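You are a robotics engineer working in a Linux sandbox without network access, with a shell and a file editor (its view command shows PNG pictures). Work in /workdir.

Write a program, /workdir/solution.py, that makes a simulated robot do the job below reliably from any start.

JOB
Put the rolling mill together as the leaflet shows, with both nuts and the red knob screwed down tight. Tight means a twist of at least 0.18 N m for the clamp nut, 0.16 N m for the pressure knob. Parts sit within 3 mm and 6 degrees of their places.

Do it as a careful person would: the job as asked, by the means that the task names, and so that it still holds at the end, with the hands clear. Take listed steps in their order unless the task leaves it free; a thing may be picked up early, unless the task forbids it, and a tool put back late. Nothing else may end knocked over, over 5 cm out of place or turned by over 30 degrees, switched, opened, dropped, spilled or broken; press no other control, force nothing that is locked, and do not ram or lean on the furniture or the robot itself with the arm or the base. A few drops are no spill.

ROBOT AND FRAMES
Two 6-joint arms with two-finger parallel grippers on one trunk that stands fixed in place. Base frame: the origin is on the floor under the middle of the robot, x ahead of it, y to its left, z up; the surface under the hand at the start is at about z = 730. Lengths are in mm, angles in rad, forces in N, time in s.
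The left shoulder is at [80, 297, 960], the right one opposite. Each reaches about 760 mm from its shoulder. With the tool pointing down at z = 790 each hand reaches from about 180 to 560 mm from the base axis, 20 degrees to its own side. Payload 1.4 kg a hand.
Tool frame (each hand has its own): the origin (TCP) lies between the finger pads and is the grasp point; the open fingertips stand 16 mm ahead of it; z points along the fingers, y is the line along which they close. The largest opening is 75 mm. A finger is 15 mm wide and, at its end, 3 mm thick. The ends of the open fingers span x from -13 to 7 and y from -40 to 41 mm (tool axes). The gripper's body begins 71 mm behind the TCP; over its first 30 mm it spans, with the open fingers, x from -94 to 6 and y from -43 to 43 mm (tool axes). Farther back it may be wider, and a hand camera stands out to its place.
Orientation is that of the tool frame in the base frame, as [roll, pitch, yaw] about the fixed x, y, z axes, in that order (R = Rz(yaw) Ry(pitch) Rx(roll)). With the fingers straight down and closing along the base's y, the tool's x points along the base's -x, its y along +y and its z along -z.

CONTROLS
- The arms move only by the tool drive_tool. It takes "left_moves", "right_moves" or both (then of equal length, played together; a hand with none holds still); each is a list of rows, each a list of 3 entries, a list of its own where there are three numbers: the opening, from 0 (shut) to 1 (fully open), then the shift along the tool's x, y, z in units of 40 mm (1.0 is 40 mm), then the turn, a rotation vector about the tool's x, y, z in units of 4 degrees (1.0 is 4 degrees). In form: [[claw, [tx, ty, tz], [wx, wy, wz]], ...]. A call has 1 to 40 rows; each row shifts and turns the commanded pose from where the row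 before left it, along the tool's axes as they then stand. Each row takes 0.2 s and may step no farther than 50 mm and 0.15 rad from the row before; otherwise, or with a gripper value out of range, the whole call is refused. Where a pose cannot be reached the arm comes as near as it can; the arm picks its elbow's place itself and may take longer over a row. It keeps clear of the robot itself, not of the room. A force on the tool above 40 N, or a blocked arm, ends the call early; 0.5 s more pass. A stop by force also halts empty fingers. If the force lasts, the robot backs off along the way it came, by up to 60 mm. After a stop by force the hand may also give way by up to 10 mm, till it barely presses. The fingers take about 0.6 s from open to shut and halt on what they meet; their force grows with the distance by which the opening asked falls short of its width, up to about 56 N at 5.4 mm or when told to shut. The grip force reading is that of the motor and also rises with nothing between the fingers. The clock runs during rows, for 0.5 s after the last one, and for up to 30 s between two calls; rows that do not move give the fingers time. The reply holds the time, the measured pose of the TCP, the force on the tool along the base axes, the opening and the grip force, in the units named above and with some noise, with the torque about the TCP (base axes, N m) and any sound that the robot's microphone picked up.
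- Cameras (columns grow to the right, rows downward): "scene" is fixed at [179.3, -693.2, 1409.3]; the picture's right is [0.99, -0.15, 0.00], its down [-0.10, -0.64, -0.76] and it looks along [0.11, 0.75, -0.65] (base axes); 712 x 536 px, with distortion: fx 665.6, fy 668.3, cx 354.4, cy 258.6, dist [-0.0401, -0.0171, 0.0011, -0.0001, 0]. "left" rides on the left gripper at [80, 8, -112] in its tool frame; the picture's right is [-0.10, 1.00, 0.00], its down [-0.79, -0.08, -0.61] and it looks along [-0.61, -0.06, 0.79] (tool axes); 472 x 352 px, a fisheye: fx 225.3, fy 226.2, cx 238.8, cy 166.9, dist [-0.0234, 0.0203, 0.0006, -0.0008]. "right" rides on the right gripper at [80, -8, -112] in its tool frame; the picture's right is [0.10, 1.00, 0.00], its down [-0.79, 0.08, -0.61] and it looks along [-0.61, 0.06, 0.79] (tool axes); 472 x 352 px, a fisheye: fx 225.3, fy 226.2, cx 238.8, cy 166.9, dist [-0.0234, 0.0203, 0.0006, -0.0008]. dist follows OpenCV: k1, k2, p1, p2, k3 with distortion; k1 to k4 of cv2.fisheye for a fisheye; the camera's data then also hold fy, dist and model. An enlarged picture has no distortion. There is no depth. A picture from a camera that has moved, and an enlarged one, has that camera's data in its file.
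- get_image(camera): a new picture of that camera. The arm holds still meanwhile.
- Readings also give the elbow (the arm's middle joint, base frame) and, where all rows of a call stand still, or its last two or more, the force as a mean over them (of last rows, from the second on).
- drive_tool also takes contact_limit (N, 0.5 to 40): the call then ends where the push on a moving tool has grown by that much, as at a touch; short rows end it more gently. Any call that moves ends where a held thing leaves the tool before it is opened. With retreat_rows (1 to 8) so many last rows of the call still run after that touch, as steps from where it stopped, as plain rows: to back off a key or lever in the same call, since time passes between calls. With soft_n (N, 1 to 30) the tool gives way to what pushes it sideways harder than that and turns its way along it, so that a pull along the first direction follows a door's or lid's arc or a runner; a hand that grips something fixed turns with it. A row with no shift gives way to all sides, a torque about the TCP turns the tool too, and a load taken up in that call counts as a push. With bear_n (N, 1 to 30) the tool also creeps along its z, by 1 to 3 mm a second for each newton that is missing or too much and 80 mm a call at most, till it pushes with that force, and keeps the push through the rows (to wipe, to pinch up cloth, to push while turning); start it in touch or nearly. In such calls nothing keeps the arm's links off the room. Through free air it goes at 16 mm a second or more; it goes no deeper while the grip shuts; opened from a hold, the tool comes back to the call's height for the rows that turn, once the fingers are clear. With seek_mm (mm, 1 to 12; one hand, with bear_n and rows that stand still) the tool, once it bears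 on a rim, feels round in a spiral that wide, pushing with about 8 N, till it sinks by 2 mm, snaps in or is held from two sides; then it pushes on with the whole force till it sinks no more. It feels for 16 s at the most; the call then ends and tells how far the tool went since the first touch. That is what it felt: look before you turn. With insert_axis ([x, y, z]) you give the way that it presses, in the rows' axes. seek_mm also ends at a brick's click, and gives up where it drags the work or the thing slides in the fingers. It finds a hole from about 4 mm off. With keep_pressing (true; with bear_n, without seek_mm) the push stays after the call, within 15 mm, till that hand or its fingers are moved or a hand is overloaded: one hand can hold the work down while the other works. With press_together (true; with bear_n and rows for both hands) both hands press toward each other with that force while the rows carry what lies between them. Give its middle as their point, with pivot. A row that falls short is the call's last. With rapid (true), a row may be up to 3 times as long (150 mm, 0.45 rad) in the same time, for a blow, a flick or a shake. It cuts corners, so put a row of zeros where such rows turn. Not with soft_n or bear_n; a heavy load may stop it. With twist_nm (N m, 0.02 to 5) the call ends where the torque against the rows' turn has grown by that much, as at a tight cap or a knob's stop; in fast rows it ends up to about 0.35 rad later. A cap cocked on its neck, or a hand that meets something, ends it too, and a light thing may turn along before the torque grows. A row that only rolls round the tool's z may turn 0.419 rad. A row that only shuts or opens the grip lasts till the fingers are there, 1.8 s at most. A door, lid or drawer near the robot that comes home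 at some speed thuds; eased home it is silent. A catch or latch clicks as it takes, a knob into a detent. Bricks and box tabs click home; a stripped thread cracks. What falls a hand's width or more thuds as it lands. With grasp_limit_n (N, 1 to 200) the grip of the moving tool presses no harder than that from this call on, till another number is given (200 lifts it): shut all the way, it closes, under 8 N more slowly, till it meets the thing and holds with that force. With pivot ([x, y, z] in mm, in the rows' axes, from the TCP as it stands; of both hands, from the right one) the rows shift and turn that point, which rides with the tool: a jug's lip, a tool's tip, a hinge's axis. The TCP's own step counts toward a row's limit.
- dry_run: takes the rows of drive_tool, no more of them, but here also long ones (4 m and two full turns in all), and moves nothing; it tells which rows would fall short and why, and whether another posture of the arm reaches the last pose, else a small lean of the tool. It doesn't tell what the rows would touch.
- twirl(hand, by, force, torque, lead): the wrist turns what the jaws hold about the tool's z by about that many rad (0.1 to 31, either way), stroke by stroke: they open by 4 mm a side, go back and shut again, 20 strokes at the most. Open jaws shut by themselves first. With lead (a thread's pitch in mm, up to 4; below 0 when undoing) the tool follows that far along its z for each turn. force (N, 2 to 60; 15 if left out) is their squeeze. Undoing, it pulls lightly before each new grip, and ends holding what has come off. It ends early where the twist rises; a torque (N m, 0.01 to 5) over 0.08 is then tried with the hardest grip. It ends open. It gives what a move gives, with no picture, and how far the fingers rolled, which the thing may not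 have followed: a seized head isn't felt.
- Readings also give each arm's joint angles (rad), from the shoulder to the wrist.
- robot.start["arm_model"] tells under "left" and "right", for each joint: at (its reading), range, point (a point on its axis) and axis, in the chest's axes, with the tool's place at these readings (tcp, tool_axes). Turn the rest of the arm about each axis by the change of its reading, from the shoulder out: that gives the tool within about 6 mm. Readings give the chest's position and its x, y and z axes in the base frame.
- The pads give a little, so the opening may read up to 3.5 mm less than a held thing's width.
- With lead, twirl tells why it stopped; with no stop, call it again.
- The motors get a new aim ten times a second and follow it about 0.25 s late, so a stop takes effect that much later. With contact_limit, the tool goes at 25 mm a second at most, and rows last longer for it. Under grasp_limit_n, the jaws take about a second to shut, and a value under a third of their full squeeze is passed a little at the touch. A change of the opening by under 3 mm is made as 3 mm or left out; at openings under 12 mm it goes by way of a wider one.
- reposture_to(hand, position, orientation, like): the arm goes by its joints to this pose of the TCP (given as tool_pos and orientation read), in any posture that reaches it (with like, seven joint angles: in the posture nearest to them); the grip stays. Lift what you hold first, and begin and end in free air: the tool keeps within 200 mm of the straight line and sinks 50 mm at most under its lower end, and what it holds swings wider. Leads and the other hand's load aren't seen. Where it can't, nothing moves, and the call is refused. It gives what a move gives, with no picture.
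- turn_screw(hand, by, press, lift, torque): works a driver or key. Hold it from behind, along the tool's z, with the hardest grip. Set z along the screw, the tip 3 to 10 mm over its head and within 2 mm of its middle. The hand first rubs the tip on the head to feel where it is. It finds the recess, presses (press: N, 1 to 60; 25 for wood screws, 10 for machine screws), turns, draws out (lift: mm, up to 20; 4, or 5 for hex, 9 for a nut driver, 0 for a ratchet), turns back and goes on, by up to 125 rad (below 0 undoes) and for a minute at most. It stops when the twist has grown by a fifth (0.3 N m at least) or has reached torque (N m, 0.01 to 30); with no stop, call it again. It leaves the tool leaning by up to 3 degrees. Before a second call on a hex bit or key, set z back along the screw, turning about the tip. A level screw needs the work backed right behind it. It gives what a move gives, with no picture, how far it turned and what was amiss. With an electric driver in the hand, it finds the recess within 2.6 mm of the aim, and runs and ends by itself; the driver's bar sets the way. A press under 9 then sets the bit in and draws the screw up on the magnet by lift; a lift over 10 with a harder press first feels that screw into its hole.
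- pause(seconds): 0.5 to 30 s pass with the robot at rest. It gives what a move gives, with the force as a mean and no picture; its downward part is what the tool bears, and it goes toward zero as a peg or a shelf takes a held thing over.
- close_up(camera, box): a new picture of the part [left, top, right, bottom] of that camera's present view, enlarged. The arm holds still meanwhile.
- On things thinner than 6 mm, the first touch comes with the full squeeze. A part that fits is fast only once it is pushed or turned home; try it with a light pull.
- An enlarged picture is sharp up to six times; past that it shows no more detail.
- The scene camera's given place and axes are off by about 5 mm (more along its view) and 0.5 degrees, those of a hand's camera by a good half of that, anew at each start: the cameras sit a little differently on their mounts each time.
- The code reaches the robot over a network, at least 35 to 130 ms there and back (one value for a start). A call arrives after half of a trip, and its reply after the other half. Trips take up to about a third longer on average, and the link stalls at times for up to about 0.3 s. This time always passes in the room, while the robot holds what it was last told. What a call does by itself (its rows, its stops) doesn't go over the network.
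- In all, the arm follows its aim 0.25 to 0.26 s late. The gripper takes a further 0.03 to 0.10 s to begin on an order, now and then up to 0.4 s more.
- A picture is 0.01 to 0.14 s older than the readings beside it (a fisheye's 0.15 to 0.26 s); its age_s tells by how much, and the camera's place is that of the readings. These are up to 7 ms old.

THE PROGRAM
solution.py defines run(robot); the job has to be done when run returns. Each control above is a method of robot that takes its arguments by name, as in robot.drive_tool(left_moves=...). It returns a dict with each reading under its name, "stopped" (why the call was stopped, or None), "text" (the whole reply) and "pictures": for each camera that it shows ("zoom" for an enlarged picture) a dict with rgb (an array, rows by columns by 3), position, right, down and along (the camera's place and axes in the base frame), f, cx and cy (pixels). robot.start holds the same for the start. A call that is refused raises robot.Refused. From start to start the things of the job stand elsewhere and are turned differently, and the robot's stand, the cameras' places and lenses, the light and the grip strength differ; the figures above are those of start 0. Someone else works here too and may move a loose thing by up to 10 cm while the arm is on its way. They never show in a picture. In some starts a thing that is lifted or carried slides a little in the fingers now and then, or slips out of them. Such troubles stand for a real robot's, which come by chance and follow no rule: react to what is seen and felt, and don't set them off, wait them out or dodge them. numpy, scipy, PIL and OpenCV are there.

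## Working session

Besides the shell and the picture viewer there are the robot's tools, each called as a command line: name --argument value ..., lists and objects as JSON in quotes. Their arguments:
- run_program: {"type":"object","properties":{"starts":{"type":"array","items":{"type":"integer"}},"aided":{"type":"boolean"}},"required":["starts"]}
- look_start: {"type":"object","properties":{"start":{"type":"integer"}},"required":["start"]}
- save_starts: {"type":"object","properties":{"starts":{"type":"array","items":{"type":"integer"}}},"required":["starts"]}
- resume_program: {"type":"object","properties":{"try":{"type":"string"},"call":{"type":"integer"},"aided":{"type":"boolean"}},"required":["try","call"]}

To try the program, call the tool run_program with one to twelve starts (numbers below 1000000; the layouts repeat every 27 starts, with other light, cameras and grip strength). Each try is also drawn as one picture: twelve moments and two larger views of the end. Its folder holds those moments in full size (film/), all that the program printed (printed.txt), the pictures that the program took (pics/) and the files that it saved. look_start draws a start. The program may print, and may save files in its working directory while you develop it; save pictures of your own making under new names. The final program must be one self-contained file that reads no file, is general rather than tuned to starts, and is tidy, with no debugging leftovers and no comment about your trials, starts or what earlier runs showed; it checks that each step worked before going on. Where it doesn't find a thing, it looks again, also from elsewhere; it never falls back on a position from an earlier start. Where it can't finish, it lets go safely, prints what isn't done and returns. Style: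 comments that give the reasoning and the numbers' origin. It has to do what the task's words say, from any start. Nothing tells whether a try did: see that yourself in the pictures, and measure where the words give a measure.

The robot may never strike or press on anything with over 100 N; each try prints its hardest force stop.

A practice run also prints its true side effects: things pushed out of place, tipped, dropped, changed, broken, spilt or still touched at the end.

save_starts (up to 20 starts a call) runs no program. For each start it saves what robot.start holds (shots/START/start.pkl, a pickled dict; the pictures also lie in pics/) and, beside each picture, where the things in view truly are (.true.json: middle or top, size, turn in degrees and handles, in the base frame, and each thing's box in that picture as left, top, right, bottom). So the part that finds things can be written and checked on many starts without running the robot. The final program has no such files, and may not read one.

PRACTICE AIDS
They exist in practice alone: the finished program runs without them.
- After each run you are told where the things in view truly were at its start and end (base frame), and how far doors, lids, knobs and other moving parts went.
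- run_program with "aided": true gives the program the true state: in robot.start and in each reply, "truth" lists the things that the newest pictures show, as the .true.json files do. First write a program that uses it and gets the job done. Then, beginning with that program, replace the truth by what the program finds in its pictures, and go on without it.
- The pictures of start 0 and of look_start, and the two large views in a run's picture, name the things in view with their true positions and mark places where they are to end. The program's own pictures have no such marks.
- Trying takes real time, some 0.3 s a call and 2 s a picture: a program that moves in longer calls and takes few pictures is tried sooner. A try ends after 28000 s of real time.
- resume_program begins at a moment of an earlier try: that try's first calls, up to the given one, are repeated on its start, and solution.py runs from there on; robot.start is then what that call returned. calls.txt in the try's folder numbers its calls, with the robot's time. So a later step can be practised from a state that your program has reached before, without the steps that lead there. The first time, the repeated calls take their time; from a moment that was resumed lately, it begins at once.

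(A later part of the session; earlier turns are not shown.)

```bash
cd /workdir && cat src/f_plan.py && cat dev/hook_dev.py dev/sum.sh dev/lg.sh dev/build.py
```

```text
# ----------------------------------------------------------------------------------------------
# Choosing how to take a part: one grip has to work both where the part lies and where it goes.
# Where none does, the part is set down on the way, turned over or within the other arm's reach.
# ----------------------------------------------------------------------------------------------

# The corners of fingers, body and camera: whichever way the hand is held, one of them is the lowest.
GRIPPER_CORNERS = np.vstack([FINGERS[-1].hull, FINGERS[1].hull, GRIPPER_BODY.hull, box(62, 106, -29, 29, -140, -96)])
LIFT = np.array([8 * Z, 45 * Z])


@functools.cache
def grips_of(kind):
    """Tool poses in the part's frame that hold it well, with the width between the pads and a cost."""
    shape, found, done = kind.shape, [], []
    step = 2 if shape.radius < 30 else 3 if shape.radius < 56 else 4
    ups = np.unique(np.round([rest[2, :3] @ twin[:3, :3] for rest in kind.rests for twin in kind.twins], 3), axis=0)
    for direction, width in kind.spans:
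        axes = swing(Y, direction)
        plane = square_grid(shape.radius + 10, 1.5) @ axes[:, ::2].T
        borne = [(shape.distance(plane + s * (width / 2 - 0.15) * direction) < 0)
                 & (shape.distance(plane + s * (width / 2 + 0.5) * direction) > 0) for s in BOTH]
        touch = plane[borne[0] & borne[1]]
        touch = touch[np.random.default_rng(0).permutation(len(touch))[:400]]
        places = square_grid(shape.radius + 15, step)
        for R in (axes @ rot_y(angle) @ flip for angle in range(0, 360, 15) for flip in (np.eye(3), HALF_TURN)):
            if any(abs(kind.twins[:, :3, :3] @ R - other).max((1, 2)).min() < 0.01 for other in done):
                continue
            done.append(R)
            points, skin = (touch @ R)[:, ::2], shape.skin @ R
            near = places[cdist(places, points).min(1) < 15]
            x, z = np.moveaxis(points - near[:, None], -1, 0)
            on_pad = (z < 14) & (z > -10) & (x < 5.5) & (x > finger_cut(z)[0] + 1)
            count = on_pad.sum(1, keepdims=True) + 1e-9
            middle = on_pad @ points / count
            spread = np.sqrt(np.maximum(on_pad @ points ** 2 / count - middle ** 2, 0).sum(1)) + 1e-9
            depth = 16 - (middle - near)[:, 1]
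            # Nothing wider than the grip may lie under the fingers, and nothing may reach the palm.
            x, z = np.moveaxis(skin[abs(skin[:, 1]) > width / 2 + 0.8][:, ::2] - near[:, None], -1, 0)
            clear = ~((z < 18) & (x < 8.5) & (x > finger_cut(z)[0] - 2)).any(1) & (skin[:, 2].min() - near[:, 1] > -55)
            # A broad patch near the part's middle keeps it from swivelling, and one well inside the tips from popping out.
            cost = 4 / spread + norm(middle, axis=1) * math.sqrt(kind.grams) / 400 + 0.25 * np.maximum(8 - depth, 0)
            cost += abs(near[:, 0] - middle[:, 0] - 3) / 20
            cost[~clear | (count[:, 0] < 3) | (depth < 3.5) | (cost > 6)] = np.inf
            # Keep the best and then those farthest from the ones kept: cramped places need the odd ones.
            good, kept = np.flatnonzero(cost < min(4, cost.min() + 1.6)), []
            apart = np.full(len(good), 99.0)
            while len(kept) < 20 and (apart > 2.5).any():
                kept.append(good[(apart / (0.6 + cost[good] - cost.min())).argmax()])
                apart = np.minimum(apart, norm(near[good] - near[kept[-1]], axis=1))
            # For each way of lying, also the best that keeps the hand 1.5 mm off the ground.
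            for up in ups[ups @ R[:, 2] < 0]:
                lowest = near @ (up @ R)[::2] + (GRIPPER_CORNERS @ (up @ R)).min() - abs(up @ R[:, 1]) * (width + 14) / 2
                allowed = np.where(lowest > (shape.hull @ up).min() + 1.5, cost, np.inf)
                kept += [allowed.argmin()] * int(allowed.min() < np.inf)
            found += [(pose(R, R[:, ::2] @ near[k]), width, cost[k]) for k in sorted(set(kept))]
    return [np.array(column) for column in zip(*found)]


def lowest_point(tools, widths):
    return (tools[..., 2, :3] @ GRIPPER_CORNERS.T).min(-1) + tools[..., 2, 3] - abs(tools[..., 2, 1]) * widths / 2


def odd_grips(kind, T, arms, obstacles):
    """Grips a little askew of the listed ones, found by trial for a place where none of those gets at the part."""
    tools, widths, costs = grips_of(kind)
    tools, rng, found = kind.twins[:, None] @ tools, np.random.default_rng(0), []
    # Shifts (mm) and turns (rad) along the tool's axes that each spoil a grip about as much.
    leeway = np.array([2, 2, 1.2, 0.12, 0.15, 0.2])

    def trial(k, twin, grip, change):
        tool = tools[twin, grip] @ turned(pose(p=(change * leeway)[:3]), rot((change * leeway)[3:]), 8 * Z)
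        room, cost = 6.0, costs[grip] + change @ change / 2
        for q in arms[k].reach(np.array([shifted(T @ tool, by) for by in (0 * Z, LIFT[-1])])):
            room = min(room, 100 * joint_room(q) - 5)
            room = obstacles[k].arm_clearance(arms[k], q, min(widths[grip] + 14, FULL_OPENING), cap=room)
        return room + 2 * min(room, 3) - cost, (k, twin, grip), change, (tool, widths[grip], cost + 2)

    seeds = np.argwhere([(joint_room(arm.reach(T @ tools)) > 0) & (lowest_point(T @ tools, widths) > TABLE_Z - 20) for arm in arms])
    trials = [trial(*seed, np.zeros(6)) for seed in rng.permutation(seeds)[:600]]
    for survivors, changes in ((60, 15), (25, 40), (12, 60)):
        trials = sorted(trials, key=lambda t: -t[0])[:survivors]
        for i, _ in itertools.product(range(len(trials)), range(changes)):
            changed = trial(*trials[i][1], trials[i][2] + rng.normal(size=6) * rng.uniform(0.1, 0.7))
            trials[i] = max(trials[i], changed, key=lambda t: t[0])
        found += [t[3] for t in trials]
    return [np.array(column) for column in zip(*found)]


def square_grid(reach, step):
    line = np.arange(-(reach // step), reach // step + 1) * step
    return np.stack(np.meshgrid(line, line), -1).reshape(-1, 2)


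def stations_on(corners, step):
    """Points along a broken line, the corners among them."""
    return np.vstack([corners[0]] + [np.linspace(a, b, 1 + math.ceil(norm(b - a) / step))[1:]
                                     for a, b in zip(corners, corners[1:])])


class Stop:
    """A pose at which a part is taken or left, with the cost of every grip there for both arms.

    Costs start as what the joints alone say; check() adds what things in the way say."""

    def __init__(self, kind, T, arms, obstacles, grips, failures, way=LIFT, slides=(0,), seat=None, toll=0.0, goal=False):
        self.kind, self.T, self.arms, self.obstacles, self.grips = kind, T, arms, obstacles, grips
        self.seat, self.toll, self.goal, self.moves = seat, toll, goal, {}
        self.way, self.slides = (seat.way, range(0, seat.slide + 1, 6)) if seat else (way, slides)
        tools = T @ kind.twins[:, None] @ grips[0]
        floor = min(ground_level(T[:3, 3]), apply(T, kind.shape.hull)[:, 2].min()) - 1 - self.slides[-1]
        hopeful = (lowest_point(tools, grips[1]) > floor) & (tools[..., 2, 2] < 0.1)
        tools, self.cost = tools[hopeful], np.full((2,) + hopeful.shape, np.inf, np.float32)
        lifted = tools.copy()
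        lifted[:, :3, 3] += self.way[-1]
        cost = 1.2 * (1 + tools[:, 2, 2])
        # A pose within some 20 mm and 0.4 rad of one that has failed is likely to fail as well.
        for failed in failures:
            shift, turn = norm(tools[:, :3, 3] - failed[:3, 3], axis=1), norm(tools[:, :3, :3] - failed[:3, :3], axis=(1, 2))
            cost += 6 * np.exp(-(shift / 20) ** 2 - (turn / 0.4) ** 2 / 2)
        for k, arm in enumerate(arms):
            room = np.minimum(joint_room(arm.reach(tools)), joint_room(arm.reach(lifted)))
            self.cost[k][hopeful] = np.where(room > 0.07, cost + 0.12 / np.maximum(room, 0.07), np.inf)

    def clearance(self, k, tool, offsets, opening):
        arm, room = self.arms[k], 10.0
        for by in offsets:
            q = arm.reach(shifted(tool, by))
            room = self.obstacles[k].arm_clearance(arm, q, opening, cap=room) if joint_room(q) > 0.05 else -1
            if room < 2:
                break
        return room

    def check(self, k, twin, grip):
        tool, width = self.T @ self.kind.twins[twin] @ self.grips[0][grip], self.grips[1][grip]
        best = (np.inf, None)
        for slide in self.slides:
            end = slide * Z
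            corners = [end] + [corner for corner in self.way if not slide or corner[2] > slide]
            carried = self.clearance(k, tool, stations_on(corners, 10), width)
            if carried < 2:
                continue
            # Coming to a part takes more room than letting go of it.
            for spare in (16, 7) if self.seat else (22, 14, 9):
                opening = min(width + spare, FULL_OPENING)
                for back in (-50 * tool[:3, 2], unit(self.way[0]) * 50):
                    offsets = stations_on([end, end + back], 10)
                    room = self.clearance(k, tool, offsets, opening)
                    if room >= 2 and self.passes_part(tool, offsets - end, opening):
                        extra = 5 / carried + 5 / room - 1 + slide / 8 + (3 if self.seat else 12) / spare
                        best = min(best, (extra, Move(self, self.arms[k], tool, width, opening, back, slide)),
                                   key=lambda option: option[0])
                        break
            if best[0] < 1.5 + slide / 8:
                break
        self.cost[k, twin, grip] += best[0]
        self.moves[k, twin, grip] = best[1]

    def cramped(self):
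        """Whether there are fewer than four grips to choose from."""
        keys = np.argwhere(np.isfinite(self.cost))
        for key in map(tuple, keys[np.argsort(self.cost[tuple(keys.T)])][:1000]):
            if key not in self.moves:
                self.check(*key)
            if self.moves[key] and sum(map(bool, self.moves.values())) >= 4:
                return False
        return True

    def passes_part(self, tool, offsets, opening):
        centres, radii = gripper_balls(opening)
        centres = apply(inv(self.T), apply(tool, centres) + offsets[:, None])
        return (self.kind.shape.distance(centres.reshape(-1, 3)).reshape(centres.shape[:2]) - radii).min() > 0.5


# The tool's pose on the part, the opening for coming and going, the way back from there, and how far the part sinks.
Move = collections.namedtuple('Move', 'stop arm tool width opening back slide')


def swept_by(move):
    """Centres and radii of balls that cover the hand and the arm on their ways to and from a stop."""
    arm, end = move.arm, move.slide * Z
    centres, radii = gripper_balls(move.opening)
    tools = [shifted(move.tool, by) for by in stations_on([end + move.back, end, *move.stop.way], 10)]
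    balls = [(apply(T, centres), radii) for T in tools] + [arm.link_balls(arm.reach(T)) for T in tools]
    return [np.concatenate(column) for column in zip(*balls)]


class InHand:
    """Stands for the first stop when the part is already held: only the last of the grips is open to it."""
    toll, goal = 0.0, False

    def __init__(self, arm_number, grips):
        self.cost = np.full((2, 1, len(grips[1])), np.inf, np.float32)
        self.cost[arm_number, 0, -1] = 0
        self.moves = {(arm_number, 0, len(grips[1]) - 1): None}


def best_route(stops, grip_costs, most_legs):
    """Cheapest chain of carries from the first stop to a goal: its cost, and the two moves of each leg.

    Only the chain that looks cheapest is checked against obstacles; that repeats until it stays the cheapest."""
    table = np.array([stop.cost.min(1) for stop in stops])              # stop, arm, grip
    tolls, goals = np.array([stop.toll for stop in stops]), np.array([stop.goal for stop in stops])
    for _ in range(20000):
        ahead = np.where(goals, tolls, np.inf)
        tables = []
        for _ in range(most_legs):
            leaving = table + ahead[:, None, None].astype(np.float32)
            leaving[0] = np.inf
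            tables.append((leaving.argmin(0), table + leaving.min(0) + grip_costs))
            ahead = np.where(goals, 0, tables[-1][1].min((1, 2))) + tolls
        if not np.isfinite(ahead[0]):
            return np.inf, []
        here, legs, unchecked = 0, [], []
        for targets, totals in tables[::-1]:
            if not goals[here]:
                k, grip = np.unravel_index(totals[here].argmin(), totals[here].shape)
                ends = [(i, (k, stops[i].cost[k, :, grip].argmin(), grip)) for i in (here, targets[k, grip])]
                unchecked += [(i, key) for i, key in ends if key not in stops[i].moves]
                here = ends[1][0]
                legs.append([stops[i].moves.get(key) for i, key in ends])
        if not unchecked:
            return ahead[0], legs
        # The stops at both ends are the cramped ones; sifting them first saves most of the work.
        i, (k, _, grip) = min(unchecked, key=lambda u: 0 < u[0] < len(stops) - 1)
        while (key := (k, stops[i].cost[k, :, grip].argmin(), grip)) not in stops[i].moves and np.isfinite(stops[i].cost[key]):
            stops[i].check(*key)
        table[i, k, grip] = stops[i].cost[k, :, grip].min()
    return np.inf, []
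import pickle,traceback,sys,time,os,json
np.set_printoptions(precision=1,suppress=True,linewidth=200)
CFG=__CFG__;CFG.update(CFG.get(os.getcwd().split('start')[-1],{}))
SEEN=set();WALL_T={};CLOCK=[0];LOG=open('log.txt','w',buffering=1);COUNT=[0];SHOP=[None];CALLS=[0];T0=time.time()
def pack(v): return dict(png=cv2.imencode('.png',v.rgb)[1],T=v.T,f=v.f,centre=v.centre,blockers=[T for _,T in v.blockers[:3]],arm='')
def tell(m): return 'hand' if m is None else '%s tilt%.0f x%s w%.0f+%.0f s%d @%s'%(m.arm.name[0],np.degrees(np.arccos(-m.tool[2,2])),np.round(m.tool[:3,0],1),m.width,m.opening-m.width,m.slide,m.tool[:3,3].round())
def overlay(view,items):
    im=view.rgb[:,:,::-1].copy()
    for sh,T in items:
        for (u,v) in view.edges(sh,T,3000)[2]: cv2.circle(im,(int(u*16),int(v*16)),9,(255,0,255),-1,cv2.LINE_AA,4)
    return im
def fmt(w):
    if isinstance(w,np.ndarray) and w.shape==(6,) and abs(w[3:]).max()<.7: return str(w*[1,1,1,57.3,57.3,57.3])
    if isinstance(w,(float,np.floating)): return '%.2f'%w
    if isinstance(w,tuple): return ' '.join(map(fmt,w))
    return str(w)
def note(tag,*w):
    if w and isinstance(w[0],View):
        COUNT[0]+=1;im=overlay(w[0],w[1]);cv2.putText(im,f'{COUNT[0]} {tag}',(3,16),0,.6,(0,255,255),1);os.makedirs('v',exist_ok=True);cv2.imwrite(f'v/{COUNT[0]}.jpg',im)
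        pickle.dump(dict(pack(w[0]),blockers=[(NAMES.get(id(s)),T) for s,T in w[0].blockers],items=[(NAMES.get(id(s)),T) for s,T in w[1]]),open(f'v/{COUNT[0]}.pkl','wb'));w=('#%d'%COUNT[0],)+w[2:]
    if tag=='route': w=(w[0],' | '.join(tell(a)+' > '+tell(b) for a,b in w[1]))
    print(f'c{CALLS[0]}',tag,*map(fmt,w),file=LOG)
NAMES={id(k.shape):k.name for k in KIT};NAMES.update({id(FRAME):'FRAME',id(GRIPPER_BODY):'body',id(FINGERS[-1]):'f-1',id(FINGERS[1]):'f1',id(LEAFLET):'LEAFLET',id(FIXTURES):'FIXTURES'})
class Counted:
    def __init__(s,r): s.r=r;s.start=r.start;s.Refused=r.Refused;s.last=r.start
    def __getattr__(s,n):
        f=getattr(s.r,n)
        def g(**k):
            CALLS[0]+=1;t=time.time();x=f(**k);s.last=x;WALL_T[n]=WALL_T.get(n,0)+time.time()-t
            if 'clock' in x: CLOCK[0]=x['clock']
            if n=='close_up' and CFG.get('truth') and 'truth' in x and sys._getframe(3).f_code.co_name=='watch' and sys._getframe(5).f_code.co_name=='screw':
                tr=[(t['name'][-4:],t['centre'],t['yaw'],t['tilt']) for t in x['truth'] if t['centre'][2]>870 and t['name'][-3:] in('nut','nob')]
                if tr: note('TRUTH',tr)
            odd=[l for l in x['text'].split('\n') if l.strip() and not l.startswith(('clock','left_','right_','chest','left joints allow','right joints allow'))] if n!='close_up' else []
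            if x.get('stopped') or n in('twirl','reposture_to') or odd and str(odd) not in SEEN: note('REPLY',n,x.get('stopped'),str(odd)[:400])
            if CALLS[0]<3: SEEN.add(str(odd))
            return x
        return g
class Dev(Fitter):
    def inspect(s,spot,radius,suspect=None):
        views,found=super().inspect(spot,radius,suspect)
        for v in views: note('inspect',v,[(p.kind.shape,p.T) for p in found])
        note('found',spot.round(),radius,[(p.kind.name,p.T[:3,3].round(),p.T[2,:3].round(2)) for p in found],'%.0f'%(time.time()-T0));return views,found
    def verify(s,part,depth=0.0):
        super().verify(part,depth);sights=[]
        for _ in range(CFG.get('extra_views',0)):
            with contextlib.suppress(Setback): sights.append(s.go_see(s.busy,part.T[:3,3],(210,260,320),40,sights,part));s.measure(s.busy,part)
    def survey(s,*a):
        views=super().survey(*a)
        pickle.dump(dict(views=[pack(v) for v in views],bases=[a.base for a in s.arms],cal=[(a.offsets,a.mount) for a in s.arms]),open('survey.pkl','wb'))
        note('survey',len(s.parts),'missing',[k.name for k in dict.fromkeys(KIT) if sum(p.kind is k for p in s.parts)<KIT.count(k)],len(s.hunches),'%.0f'%(time.time()-T0))
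def save(shop,k):
    A=[{n:v for n,v in a.__dict__.items() if n not in('robot','reply','lens','held','partner')} for a in shop.arms]
    pickle.dump(dict(arms=A,leaflet=shop.scenery[-1][1],hunches=shop.hunches,step=k,parts=[(p.kind.name,p.T,p.sure,None if p.seat is None else SEATS.index(p.seat)) for p in shop.parts]),open(f'state{k}.pkl','wb'))
    note('STEP',k,SEATS[k].kind.name if k<16 else 'end','real %.0f cpu %.0f sim %.0f'%(time.time()-T0,time.process_time(),CLOCK[0]),{n:round(v) for n,v in WALL_T.items()})
def load(robot,path):
    S=pickle.load(open(path,'rb'));pics=pickle.load(open('/workdir/shots/0/start.pkl','rb'))['pictures']
    lens=path.rsplit('/',1)[0]+'/lens.pkl';robot.start=dict(robot.start,pictures=pickle.load(open(lens,'rb')))
    shop=Dev(robot)
    for a,d in zip(shop.arms,S['arms']): a.__dict__.update(d)
    shop.scenery=[(TABLE,HERE),(MAT,HERE),(WALL,HERE),(FRAME,HERE),(LEAFLET,S['leaflet'])];shop.hunches=S['hunches'];K={k.name:k for k in KIT}
    for n,T,sure,k in S['parts']:
        p=Part(K[n],T,sure);shop.parts.append(p)
        if k is not None: p.seat=SEATS[k];SEATS[k].part=p
    return shop,S['step']
SEATS=leaflet_steps()
def run(robot):
  try:
    robot=Counted(robot)
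    if robot.start['clock']>0:
        import glob
        def off(f):
            A=pickle.load(open(f,'rb'))['arms'];return sum(norm(a['reading'][:3,3]-robot.start[a['name']+'_tool_pos']) for a in A)
        f=min(sorted(glob.glob('/workdir/runs/*_start'+os.getcwd().split('start')[-1]+'/state*.pkl')) or glob.glob('/workdir/runs/*/state*.pkl'),key=off);note('resumed',f,off(f));shop,first=load(robot,f)
    else:
        shop=Dev(robot);first=0;shop.get_bearings()
        if CFG.get('bearings'): return
        shop.survey();save(shop,-1);shop.make_room(SEATS)
    pickle.dump(robot.start['pictures'],open('lens.pkl','wb'))
    if CFG.get('script'):
        exec(open(CFG['script']).read(),globals())
    for k in range(first,CFG.get('last',16)):
        if k in CFG.get('skip',[]): continue
        save(shop,k)
        if not shop.install(SEATS[k]):
            print('FAILED',k)
            if any(a.held for a in shop.arms) or k<7 or CFG.get('strict'): break
    else:
        save(shop,k+1)
        if k==15: print('final',[shop.install(s) for s in SEATS[9:12] if s.part])
    shop.clear_hands();note('FINISHED',CLOCK[0],time.time()-T0)
  except Exception: traceback.print_exc(file=sys.stdout)
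#!/bin/sh
# sum.sh RUNNUMBER: setbacks and step times
for d in /workdir/runs/$1_start*; do echo "== $(basename $d)"; grep -v "^the \|^no " $d/printed.txt | tail -12 | cut -c1-200
awk '/ STEP /{for(i=1;i<=NF;i++) if($i=="sim") printf "[%s %s@%s] ",$3,$1,$(i+1)} /SETBACK|FINISHED| jam |survey/{printf "\n   %s\n",substr($0,1,130)} /REPLY/ && !/reposture|torque grew/{printf "\n   %s\n",substr($0,1,230)}' $d/log.txt | grep -v '^$'; done
#!/bin/sh
# lg.sh RUN FROM TO [grep -v pattern]: log between call numbers
awk -v a=$2 -v b=$3 '{n=substr($1,2)+0} n>=a && n<=b' /workdir/runs/$1/log.txt | grep -v "${4:-SAG}" | sed 's/array//g; s/  */ /g; s/\[ /[/g; s/ \]/]/g' | cut -c1-${W:-170} | uniq
import sys,glob,re
text=''.join(open(f).read() for f in sorted(glob.glob('/workdir/src/*.py')))
if len(sys.argv)>1: text+='\n\n'+open(f'/workdir/dev/{sys.argv[1]}.py').read().replace('__CFG__',open('/workdir/dev/cfg.json').read().strip())
else:
    text=text.replace('def note(*words):\n    pass\n\n\n','')
    text=re.sub(r"^ *note\('.*\n",'',text,flags=re.M)
open('/workdir/solution.py','w').write(text);compile(text,'solution.py','exec');print(text.count('\n'),'lines')
```

```bash
cd /workdir && cat src/a_geom.py src/b_view.py
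```

```text
import collections
import contextlib
import functools
import itertools
import math

import cv2
import numpy as np
from scipy.optimize import least_squares
from scipy.spatial import ConvexHull, cKDTree
from scipy.spatial.distance import cdist

# ----------------------------------------------------------------------------------------------
# Rigid motions.  A pose is a 4x4 matrix in mm; rot_x, rot_y and rot_z take degrees.
# ----------------------------------------------------------------------------------------------

X, Y, Z = np.eye(3)
norm = np.linalg.norm


def unit(v):
    return np.asarray(v, float) / max(norm(v), 1e-12)


def rot(vector):
    """Rotation matrix of a rotation vector (rad)."""
    return cv2.Rodrigues(np.asarray(vector, float))[0]


def rotvec(R):
    """Rotation vector of a rotation matrix; exact also for very small turns."""
    w = np.array([R[2, 1] - R[1, 2], R[0, 2] - R[2, 0], R[1, 0] - R[0, 1]]) / 2
    s, c = norm(w), (R[0, 0] + R[1, 1] + R[2, 2] - 1) / 2
    if c < -0.99:
        return cv2.Rodrigues(np.ascontiguousarray(R[:3, :3]))[0].ravel()
    return w * (math.atan2(s, c) / s) if s > 1e-12 else w


def nearest_rotation(M):
    u, _, vt = np.linalg.svd(M)
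    return u @ vt


def rot_x(deg):
    return rot(X * math.radians(deg))


def rot_y(deg):
    return rot(Y * math.radians(deg))


def rot_z(deg):
    return rot(Z * math.radians(deg))


def swing(a, b):
    """The least rotation that takes direction a to direction b."""
    a, b = unit(a), unit(b)
    w = np.cross(a, b)
    if norm(w) < 1e-9:
        return np.eye(3) if a @ b > 0 else rot(math.pi * unit(np.cross(a, [0.36, 0.48, 0.8])))
    return rot(unit(w) * math.atan2(norm(w), a @ b))


def pose(R=None, p=None):
    T = np.eye(4)
    if R is not None:
        T[:3, :3] = R
    if p is not None:
        T[:3, 3] = p
    return T


def inv(T):
    return pose(T[:3, :3].T, -T[:3, :3].T @ T[:3, 3])


def apply(T, points):
    return np.asarray(points) @ T[:3, :3].T + T[:3, 3]


def shifted(T, by):
    return pose(T[:3, :3], T[:3, 3] + by)


def turned(T, R, about):
    return pose(R @ T[:3, :3], about + R @ (T[:3, 3] - about))


def gap(A, B):
    """Distance (mm) and angle (degrees) between two poses."""
    return norm(A[:3, 3] - B[:3, 3]), math.degrees(norm(rotvec(A[:3, :3].T @ B[:3, :3])))


def between(A, B, s):
    return pose(A[:3, :3] @ rot(s * rotvec(A[:3, :3].T @ B[:3, :3])), A[:3, 3] + s * (B[:3, 3] - A[:3, 3]))


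# ----------------------------------------------------------------------------------------------
# Shapes: unions of convex pieces, with the edges that a camera can see on them.
# ----------------------------------------------------------------------------------------------

def box(x0, x1, y0, y1, z0, z1):
    return np.array(list(itertools.product((x0, x1), (y0, y1), (z0, z1))), float)


def lathe(profile, axis=2, at=(0, 0, 0), sides=24):
    """Convex body of revolution about y or z from (radius, place along the axis) pairs."""
    a = np.arange(sides) * 2 * np.pi / sides
    rings = np.vstack([np.c_[r * np.cos(a), r * np.sin(a), np.full(sides, h)] for r, h in profile])
    return (rings[:, [0, 2, 1]] if axis == 1 else rings) + at


def prism(outline, y0, y1):
    """Convex outline in the x-z plane, drawn out along y."""
    return np.array([(x, y, z) for x, z in outline for y in (y0, y1)], float)


def walls(x0, x1, y0, y1, z0, z1, thick):
    return [box(x0, x0 + thick, y0, y1, z0, z1), box(x1 - thick, x1, y0, y1, z0, z1),
            box(x0 + thick, x1 - thick, y0, y0 + thick, z0, z1), box(x0 + thick, x1 - thick, y1 - thick, y1, z0, z1)]


def circle(radius, centre, normal):
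    """A line drawn on a face (the rim of a hole): its points and the face's normal."""
    return lathe([(radius, 0)]) @ swing(Z, normal).T + centre, np.asarray(normal, float)


class Shape:
    def __init__(self, pieces, lines=(), step=1.5):
        self.pieces, self.lines, planes, edges = [], list(lines), [], []
        for points in pieces:
            hull = ConvexHull(points)
            eq = hull.equations
            self.pieces.append(points[hull.vertices])
            planes.append(eq[np.unique(np.round(eq, 5) + 0.0, axis=0, return_index=True)[1]])
            for i, (corners, others) in enumerate(zip(hull.simplices, hull.neighbors)):
                for k, j in enumerate(others):
                    if i < j and eq[i, :3] @ eq[j, :3] < 0.9999:
                        edges.append((points[corners[k - 1]], points[corners[k - 2]], eq[i, :3], eq[j, :3]))
        self.first = np.cumsum([0] + [len(p) for p in planes[:-1]])
        self.planes = np.vstack(planes).astype(np.float32)
        self.corners = np.vstack(self.pieces)
        self.hull = self.corners[ConvexHull(self.corners).vertices]
        self.low, self.high = self.corners.min(0), self.corners.max(0)
        self.middle = (self.low + self.high) / 2
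        self.radius = norm(self.hull - self.middle, axis=1).max()
        edges += [(a, b, n, n) for loop, n in lines for a, b in zip(loop, np.roll(loop, 1, 0))]
        self._sample_edges(edges, step)
        self.sketches = {}

    def _sample_edges(self, edges, step):
        rows = []
        for a, b, n1, n2 in edges:
            length = norm(b - a)
            n = max(1, round(length / step))
            rows += [np.r_[a + (b - a) * (i + 0.5) / n, (b - a) / length, n1, n2, length / n] for i in range(n)]
        rows = np.array(rows)
        point, along, n1, n2 = rows[:, :3], rows[:, 3:6], rows[:, 6:9], rows[:, 9:12]
        # Where pieces join, an edge may be buried or lie in a flat face: see how much of a small
        # ring round it is inside the body.  Half means flat, all means buried.
        a = (np.arange(24) + 0.5) * np.pi / 12
        side = np.cross(along, n1)
        filled = np.mean([self.distance(point + 0.1 * (np.cos(t) * n1 + np.sin(t) * side)) < 1e-3 for t in a], 0)
        bend = (n1 * n2).sum(1)
        drawn, rounded = bend > 0.9999, (bend > 0.93) & (bend <= 0.9999)
        keep = np.where(drawn | rounded, filled < 0.55, (abs(filled - 0.5) > 0.05) & (filled < 0.9))
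        keep &= ~rounded | (self.distance(point + 0.1 * (n1 + n2)) > 0.05)
        self.point, self.along, self.n1, self.n2 = point[keep], along[keep], n1[keep], n2[keep]
        self.length, self.rounded = rows[keep, 12], rounded[keep]

    def distance(self, points):
        """Signed distance to the body; a little too small off its edges and corners."""
        d = self.planes[:, :3] @ np.asarray(points, np.float32).T + self.planes[:, 3:]
        return np.maximum.reduceat(d, self.first).min(0)

    def skin(self):
        """Points about 4 mm apart all over the body, for telling how near it comes to other things."""
        grid = np.stack(np.meshgrid(*(np.linspace(a + 0.2, b - 0.2, 2 + int((b - a) / 5))
                                      for a, b in zip(self.low, self.high))), -1).reshape(-1, 3)
        points = np.vstack([self.corners, self.point, grid[abs(self.distance(grid) + 1.5) < 1.5]])
        return points[np.unique(np.floor(points / 4), axis=0, return_index=True)[1]]

    def hides(self, eye, points, slack=0.03):
        """Which of the points the body hides from the eye (both in the body's frame)."""
        ray = points - eye
        t = np.clip(ray @ (self.middle - eye) / (ray * ray).sum(1), 0, 1)
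        near = np.flatnonzero(norm(eye + ray * t[:, None] - self.middle, axis=1) < self.radius)
        hidden = np.zeros(len(points), bool)
        if len(near):
            height = (self.planes[:, :3] @ eye + self.planes[:, 3] + slack).astype(np.float32)[:, None]
            rate = self.planes[:, :3] @ ray[near].T.astype(np.float32) + np.float32(1e-9)
            with np.errstate(divide='ignore', invalid='ignore'):
                t = -height / rate
            enter = np.maximum.reduceat(np.where(rate < 0, t, 0), self.first)
            leave = np.minimum.reduceat(np.where(rate > 0, t, 1), self.first)
            hidden[near] = (enter < np.minimum(leave, 1)).any(0)
        return hidden

    def seen_edges(self, eye, limit=400):
        """Edge samples that the eye sees, and whether each lies on an outline."""
        sight = eye - self.point
        f1, f2 = (self.n1 * sight).sum(1) > 0, (self.n2 * sight).sum(1) > 0
        index = np.flatnonzero(np.where(self.rounded, f1 != f2, f1 | f2))
        if len(index) > 2 * limit:
            index = index[np.linspace(0, len(index) - 1, 2 * limit).astype(int)]
        index = index[~self.hides(eye, self.point[index])]
        return index, f1[index] != f2[index]

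    def sketch(self, direction):
        """The look from afar, kept for directions 10 degrees apart: points on edges, the same a step along
        their edges and points spread over the outline's area; then that edge length and that area."""
        key = tuple(np.round(6 * direction).astype(int))
        if key not in self.sketches:
            sight = unit(np.add(key, 0.01))
            eye = self.middle + 400 * sight
            index, outline = self.seen_edges(eye, 10000)
            total = np.cumsum(self.length[index] * np.where(outline, 1, 0.6) * norm(np.cross(self.along[index], sight), axis=1))
            index = index[np.searchsorted(total, (np.arange(80) + 0.5) * total[-1] / 80)]
            across = np.linspace(-self.radius, self.radius, 30)
            grid = self.middle + np.array([(a, b, 0) for a in across for b in across]) @ swing(Z, sight).T
            grid = grid[self.hides(eye, 2 * grid - eye)]
            inner = grid[np.linspace(0, len(grid) - 1, 80).astype(int)]
            self.sketches[key] = (np.vstack([self.point[index], self.point[index] + self.along[index], inner]),
                                  total[-1], len(grid) * (across[1] - across[0]) ** 2)
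        return self.sketches[key]


# ----------------------------------------------------------------------------------------------
# Pictures, and fitting a shape's edges to them.
# ----------------------------------------------------------------------------------------------

def camera_pose(picture):
    return pose(nearest_rotation(np.array([picture['right'], picture['down'], picture['along']]).T), picture['position'])


class View:
    """An enlarged (so undistorted) picture, where it was taken from, and what blocks its sight."""

    def __init__(self, picture, T=None):
        self.rgb = picture['rgb']
        self.T = camera_pose(picture) if T is None else T
        self.f, self.centre = picture['f'], np.array([picture['cx'], picture['cy']])
        self.size = np.array(self.rgb.shape[1::-1])
        self.blockers, self.maps = [], {}

    def move(self, by):
        self.T, self.blockers = by @ self.T, [(shape, by @ T) for shape, T in self.blockers]

    def slopes(self):
        """Gradients of the three colours, as shares of the brightness nearby so that dark parts count too."""
        smooth = cv2.GaussianBlur(self.rgb.astype(np.float32), (0, 0), 0.9)
        level = cv2.GaussianBlur(smooth, (0, 0), 4) + 30
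        return [cv2.Sobel(smooth, cv2.CV_32F, *d, scale=0.125) / level for d in ((1, 0), (0, 1))]

    def crests(self):
        """Weight and direction of edges, thinned to one pixel so that a strong one does not count as several."""
        gx, gy = self.slopes
        xx, yy, xy = (cv2.blur((a * b).mean(2), (3, 3)) for a, b in ((gx, gx), (gy, gy), (gx, gy)))
        strength = np.sqrt(np.hypot(xx - yy, 2 * xy))
        angle = np.arctan2(2 * xy, xx - yy) / 2
        u, v = np.meshgrid(*(np.arange(n, dtype=np.float32) for n in self.size))
        c, s = np.cos(angle), np.sin(angle)
        beside = np.maximum(*(cv2.remap(strength, u + k * c, v + k * s, cv2.INTER_LINEAR) for k in (-1, 1)))
        return edge_weight(strength) * (beside <= strength), angle

    def project(self, points):
        x = (points - self.T[:3, 3]) @ self.T[:3, :3]
        return self.f * x[..., :2] / np.maximum(x[..., 2:], 1e-3) + self.centre

    def ray(self, pixel):
        d = (np.asarray(pixel, float) - self.centre) / self.f
        return np.concatenate([d, np.ones(d.shape[:-1] + (1,))], -1) @ self.T[:3, :3].T

    def on_level(self, pixel, z):
        d = self.ray(pixel)
        return self.T[:3, 3] + d * (z - self.T[2, 3]) / d[..., 2:]

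    def scale(self, point):
        """Pixels per mm at a point."""
        return self.f / max((point - self.T[:3, 3]) @ self.T[:3, 2], 1.0)

    def shows(self, points, border=3, blockers=None):
        pixel = self.project(points)
        ok = ((pixel > border) & (pixel < self.size - 1 - border)).all(1)
        for shape, T in self.blockers if blockers is None else blockers:
            back = inv(T)
            if ok.any():
                ok[ok] = ~shape.hides(apply(back, self.T[:3, 3]), apply(back, points[ok]))
        return ok

    def edges(self, shape, T, limit=400):
        """The shape's edge samples in sight: index, outline flag, pixel, unit normal, length in pixels."""
        index, outline = shape.seen_edges(apply(inv(T), self.T[:3, 3]), limit)
        points = apply(T, shape.point[index])
        pixel = self.project(points)
        way = self.project(points + 0.1 * shape.along[index] @ T[:3, :3].T) - pixel
        stretch = norm(way, axis=1) + 1e-9
        ok = self.shows(points) & (stretch > 0.02 * self.scale(T[:3, 3]))
        normal = np.c_[-way[:, 1], way[:, 0]] / stretch[:, None]
        return index[ok], outline[ok], pixel[ok], normal[ok], (10 * stretch * shape.length[index])[ok]

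    def profile(self, pixel, normal, offsets):
        """Strength of edges that run square to each normal, at the given offsets along it."""
        at = (pixel[:, None] + normal[:, None] * offsets[None, :, None]).astype(np.float32)
        gx, gy = (cv2.remap(g, at[..., 0], at[..., 1], cv2.INTER_LINEAR) for g in self.slopes)
        nx, ny = normal[:, 0, None, None], normal[:, 1, None, None]
        across, along = ((gx * nx + gy * ny) ** 2).mean(2), ((gy * nx - gx * ny) ** 2).mean(2)
        return np.sqrt(np.maximum(across - 3 * along, 0))

    def peaks(self, pixel, normal, reach, count=4):
        """Offsets and weights of the strongest edges within reach of each sample."""
        step = 0.7 if reach < 8 else 1.0
        offsets = np.arange(-math.ceil(reach / step) - 1, math.ceil(reach / step) + 2) * step
        g = self.profile(pixel, normal, offsets)
        left, mid, right = g[:, :-2], g[:, 1:-1], g[:, 2:]
        height = np.where((mid > left) & (mid >= right), mid, 0)
        place = offsets[1:-1] + step * np.clip(0.5 * (left - right) / np.minimum(left - 2 * mid + right, -1e-9), -1, 1)
        best = np.argsort(-height, axis=1)[:, :count]
        return np.take_along_axis(place, best, 1), edge_weight(np.take_along_axis(height, best, 1))


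def edge_weight(slope):
    """0 for grain (slopes under about 0.005 a pixel), 1 for a clear edge."""
    return slope ** 2 / (slope ** 2 + 0.012 ** 2)


def stiffness(mm, degrees, axes=np.eye(3)):
    """Inverse covariance of a pose (shift, then turn) that is known this well along these axes."""
    both = np.kron(np.eye(2), axes)
    return both @ np.diag(1 / np.r_[np.ones(3) * mm, np.ones(3) * np.radians(degrees)] ** 2) @ both.T


def offset(T, reference):
    return np.r_[T[:3, 3] - reference[:3, 3], rotvec(T[:3, :3] @ reference[:3, :3].T)]


def nudged(T, step):
    return pose(nearest_rotation(rot(step[3:]) @ T[:3, :3]), T[:3, 3] + step[:3])


def edge_terms(view, local, T, pixel, normal):
    """How far the samples lie along their normals from where they were, and that offset's Jacobian."""
    arm = local @ T[:3, :3].T
    x = (arm + T[:3, 3] - view.T[:3, 3]) @ view.T[:3, :3]
    flat = x[:, :2] / x[:, 2:]
    moved = ((view.f * flat + view.centre - pixel) * normal).sum(1)
    pull = (view.f / x[:, 2:] * np.c_[normal, -(normal * flat).sum(1)]) @ view.T[:3, :3].T
    return moved, np.c_[pull, np.cross(arm, pull)]


def fit(shape, T, views, prior, reaches=(2.0, 1.0, 0.5), expected=None, limit=400):
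    """Pose at which the shape's edges lie on the pictures' edges, and its inverse covariance.

    Each round looks for edges within a reach (mm) of the projected ones and solves with weights that
    fade with distance.  The prior ties the pose to the expected one where the pictures say little."""
    expected = T if expected is None else expected
    information = prior
    for reach in reaches:
        found = []
        for view in views:
            index, _, pixel, normal, length = view.edges(shape, T, limit)
            if len(index) > 4:
                pixels = max(2.5, reach * view.scale(T[:3, 3]))
                # Neighbouring samples share their errors, so about 12 pixels of edge count as one measure.
                found.append((view, shape.point[index], pixel, normal, np.minimum(length / 12, 1), pixels,
                              *view.peaks(pixel, normal, pixels)))
        for width in (0.7, 0.5, 0.35, 0.25):
            information, pull = prior.copy(), -prior @ offset(T, expected)
            for view, local, pixel, normal, share, pixels, place, weight in found:
                moved, J = edge_terms(view, local, T, pixel, normal)
                miss = place - moved[:, None]
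                sigma = max(0.8, width * pixels)
                like = weight * np.exp(-0.5 * (miss / sigma) ** 2)
                pick = like.argmax(1)[:, None]
                w = share * np.take_along_axis(like, pick, 1)[:, 0] / sigma ** 2
                information = information + (J.T * w) @ J
                pull += (J.T * w) @ np.take_along_axis(miss, pick, 1)[:, 0]
            T = nudged(T, np.linalg.solve(information, pull))
    return T, information


def edge_match(shape, T, view, slack=0.25, once=False):
    """Share of the shape's edge length in sight that has an edge within slack (mm), and that length in mm.

    With once, edges of the shape that fall on the same edge of the picture count as one."""
    index, outline, pixel, normal, length = view.edges(shape, T)
    if len(index) < 5:
        return 0.0, 0.0
    scale = view.scale(T[:3, 3])
    sigma = max(0.9, slack * scale)
    place, weight = view.peaks(pixel, normal, 2 * sigma)
    like = weight * np.exp(-0.5 * (place / sigma) ** 2)
    if once:
        pixel = pixel + normal * np.take_along_axis(place, like.argmax(1)[:, None], 1)
        across, along = (way @ pixel.T - (way * pixel).sum(1)[:, None] for way in (normal, normal[:, ::-1] * [1, -1]))
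        same = (abs(across) < sigma) & (abs(normal @ normal.T) > 0.98)
        length = length / np.maximum((same * np.maximum(1 - abs(along) / length, 0)).sum(1), 1)
    return np.average(like.max(1), weights=length * np.where(outline, 1, 0.6)), length.sum() / scale


def slide_into_place(shape, T, view, reach, rolls=(0,), count=1):
    """The best poses that differ from T by a turn of the camera: up to reach mm across the picture."""
    scale = view.scale(T[:3, 3])
    cell = max(2, round(reach * scale / 25))
    n = math.ceil(reach * scale / cell)
    maps = direction_maps(view, cell)
    eye, results = view.T[:3, 3], []
    for roll in rolls:
        rolled = turned(T, rot(unit(T[:3, 3] - eye) * math.radians(roll)), eye)
        _, outline, pixel, normal, length = view.edges(shape, rolled, 250)
        if len(pixel) > 4:
            score = sweep(maps, pixel / cell, normal, length * np.where(outline, 1, 0.6), n)
            tops = np.argwhere(score == cv2.dilate(score, np.ones((3, 3))))
            results += [(score[i, j], rolled, np.array([j - n, i - n]) * cell) for i, j in tops]
    results.sort(key=lambda r: -r[0])
    middle = view.project(T[:3, 3])
    return [turned(R, swing(view.ray(middle), view.ray(middle + d)), eye) for _, R, d in results[:count]]


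DIRECTIONS = 12


def direction_maps(view, cell):
    """For each of 12 edge directions, how surely such an edge is near; one value per cell of pixels."""
    if cell in view.maps:
        return view.maps[cell]
    weight, angle = view.crests
    shrink = np.array([[1 / cell, 0, 0], [0, 1 / cell, 0]])
    size = tuple(int(n / cell) + 1 for n in view.size)
    spread = np.ones((2 * round(cell / 2) + 1,) * 2)
    maps = []
    for k in range(DIRECTIONS):
        fits = weight * np.square(np.square(np.maximum(np.cos(2 * (angle - k * math.pi / DIRECTIONS)), 0)))
        small = cv2.warpAffine(cv2.dilate(fits.astype(np.float32), spread), shrink, size)
        maps.append(np.maximum(small, 0.6 * cv2.dilate(small, np.ones((3, 3)))))
    return view.maps.setdefault(cell, np.array(maps))


def sweep(maps, cells, normal, weight, n):
    """Mean of the direction maps under a set of edge samples, for all shifts of up to n cells."""
    k = np.round(np.arctan2(normal[:, 1], normal[:, 0]) * DIRECTIONS / np.pi).astype(int) % DIRECTIONS
    u, v = np.round(cells).astype(int).T
    padded = np.pad(maps, ((0, 0), (n + 1, n + 1), (n + 1, n + 1)))
    windows = np.lib.stride_tricks.sliding_window_view(padded, (2 * n + 1, 2 * n + 1), (1, 2))
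    return np.tensordot((weight / weight.sum()).astype(np.float32), windows[k, v + 1, u + 1], 1)
```

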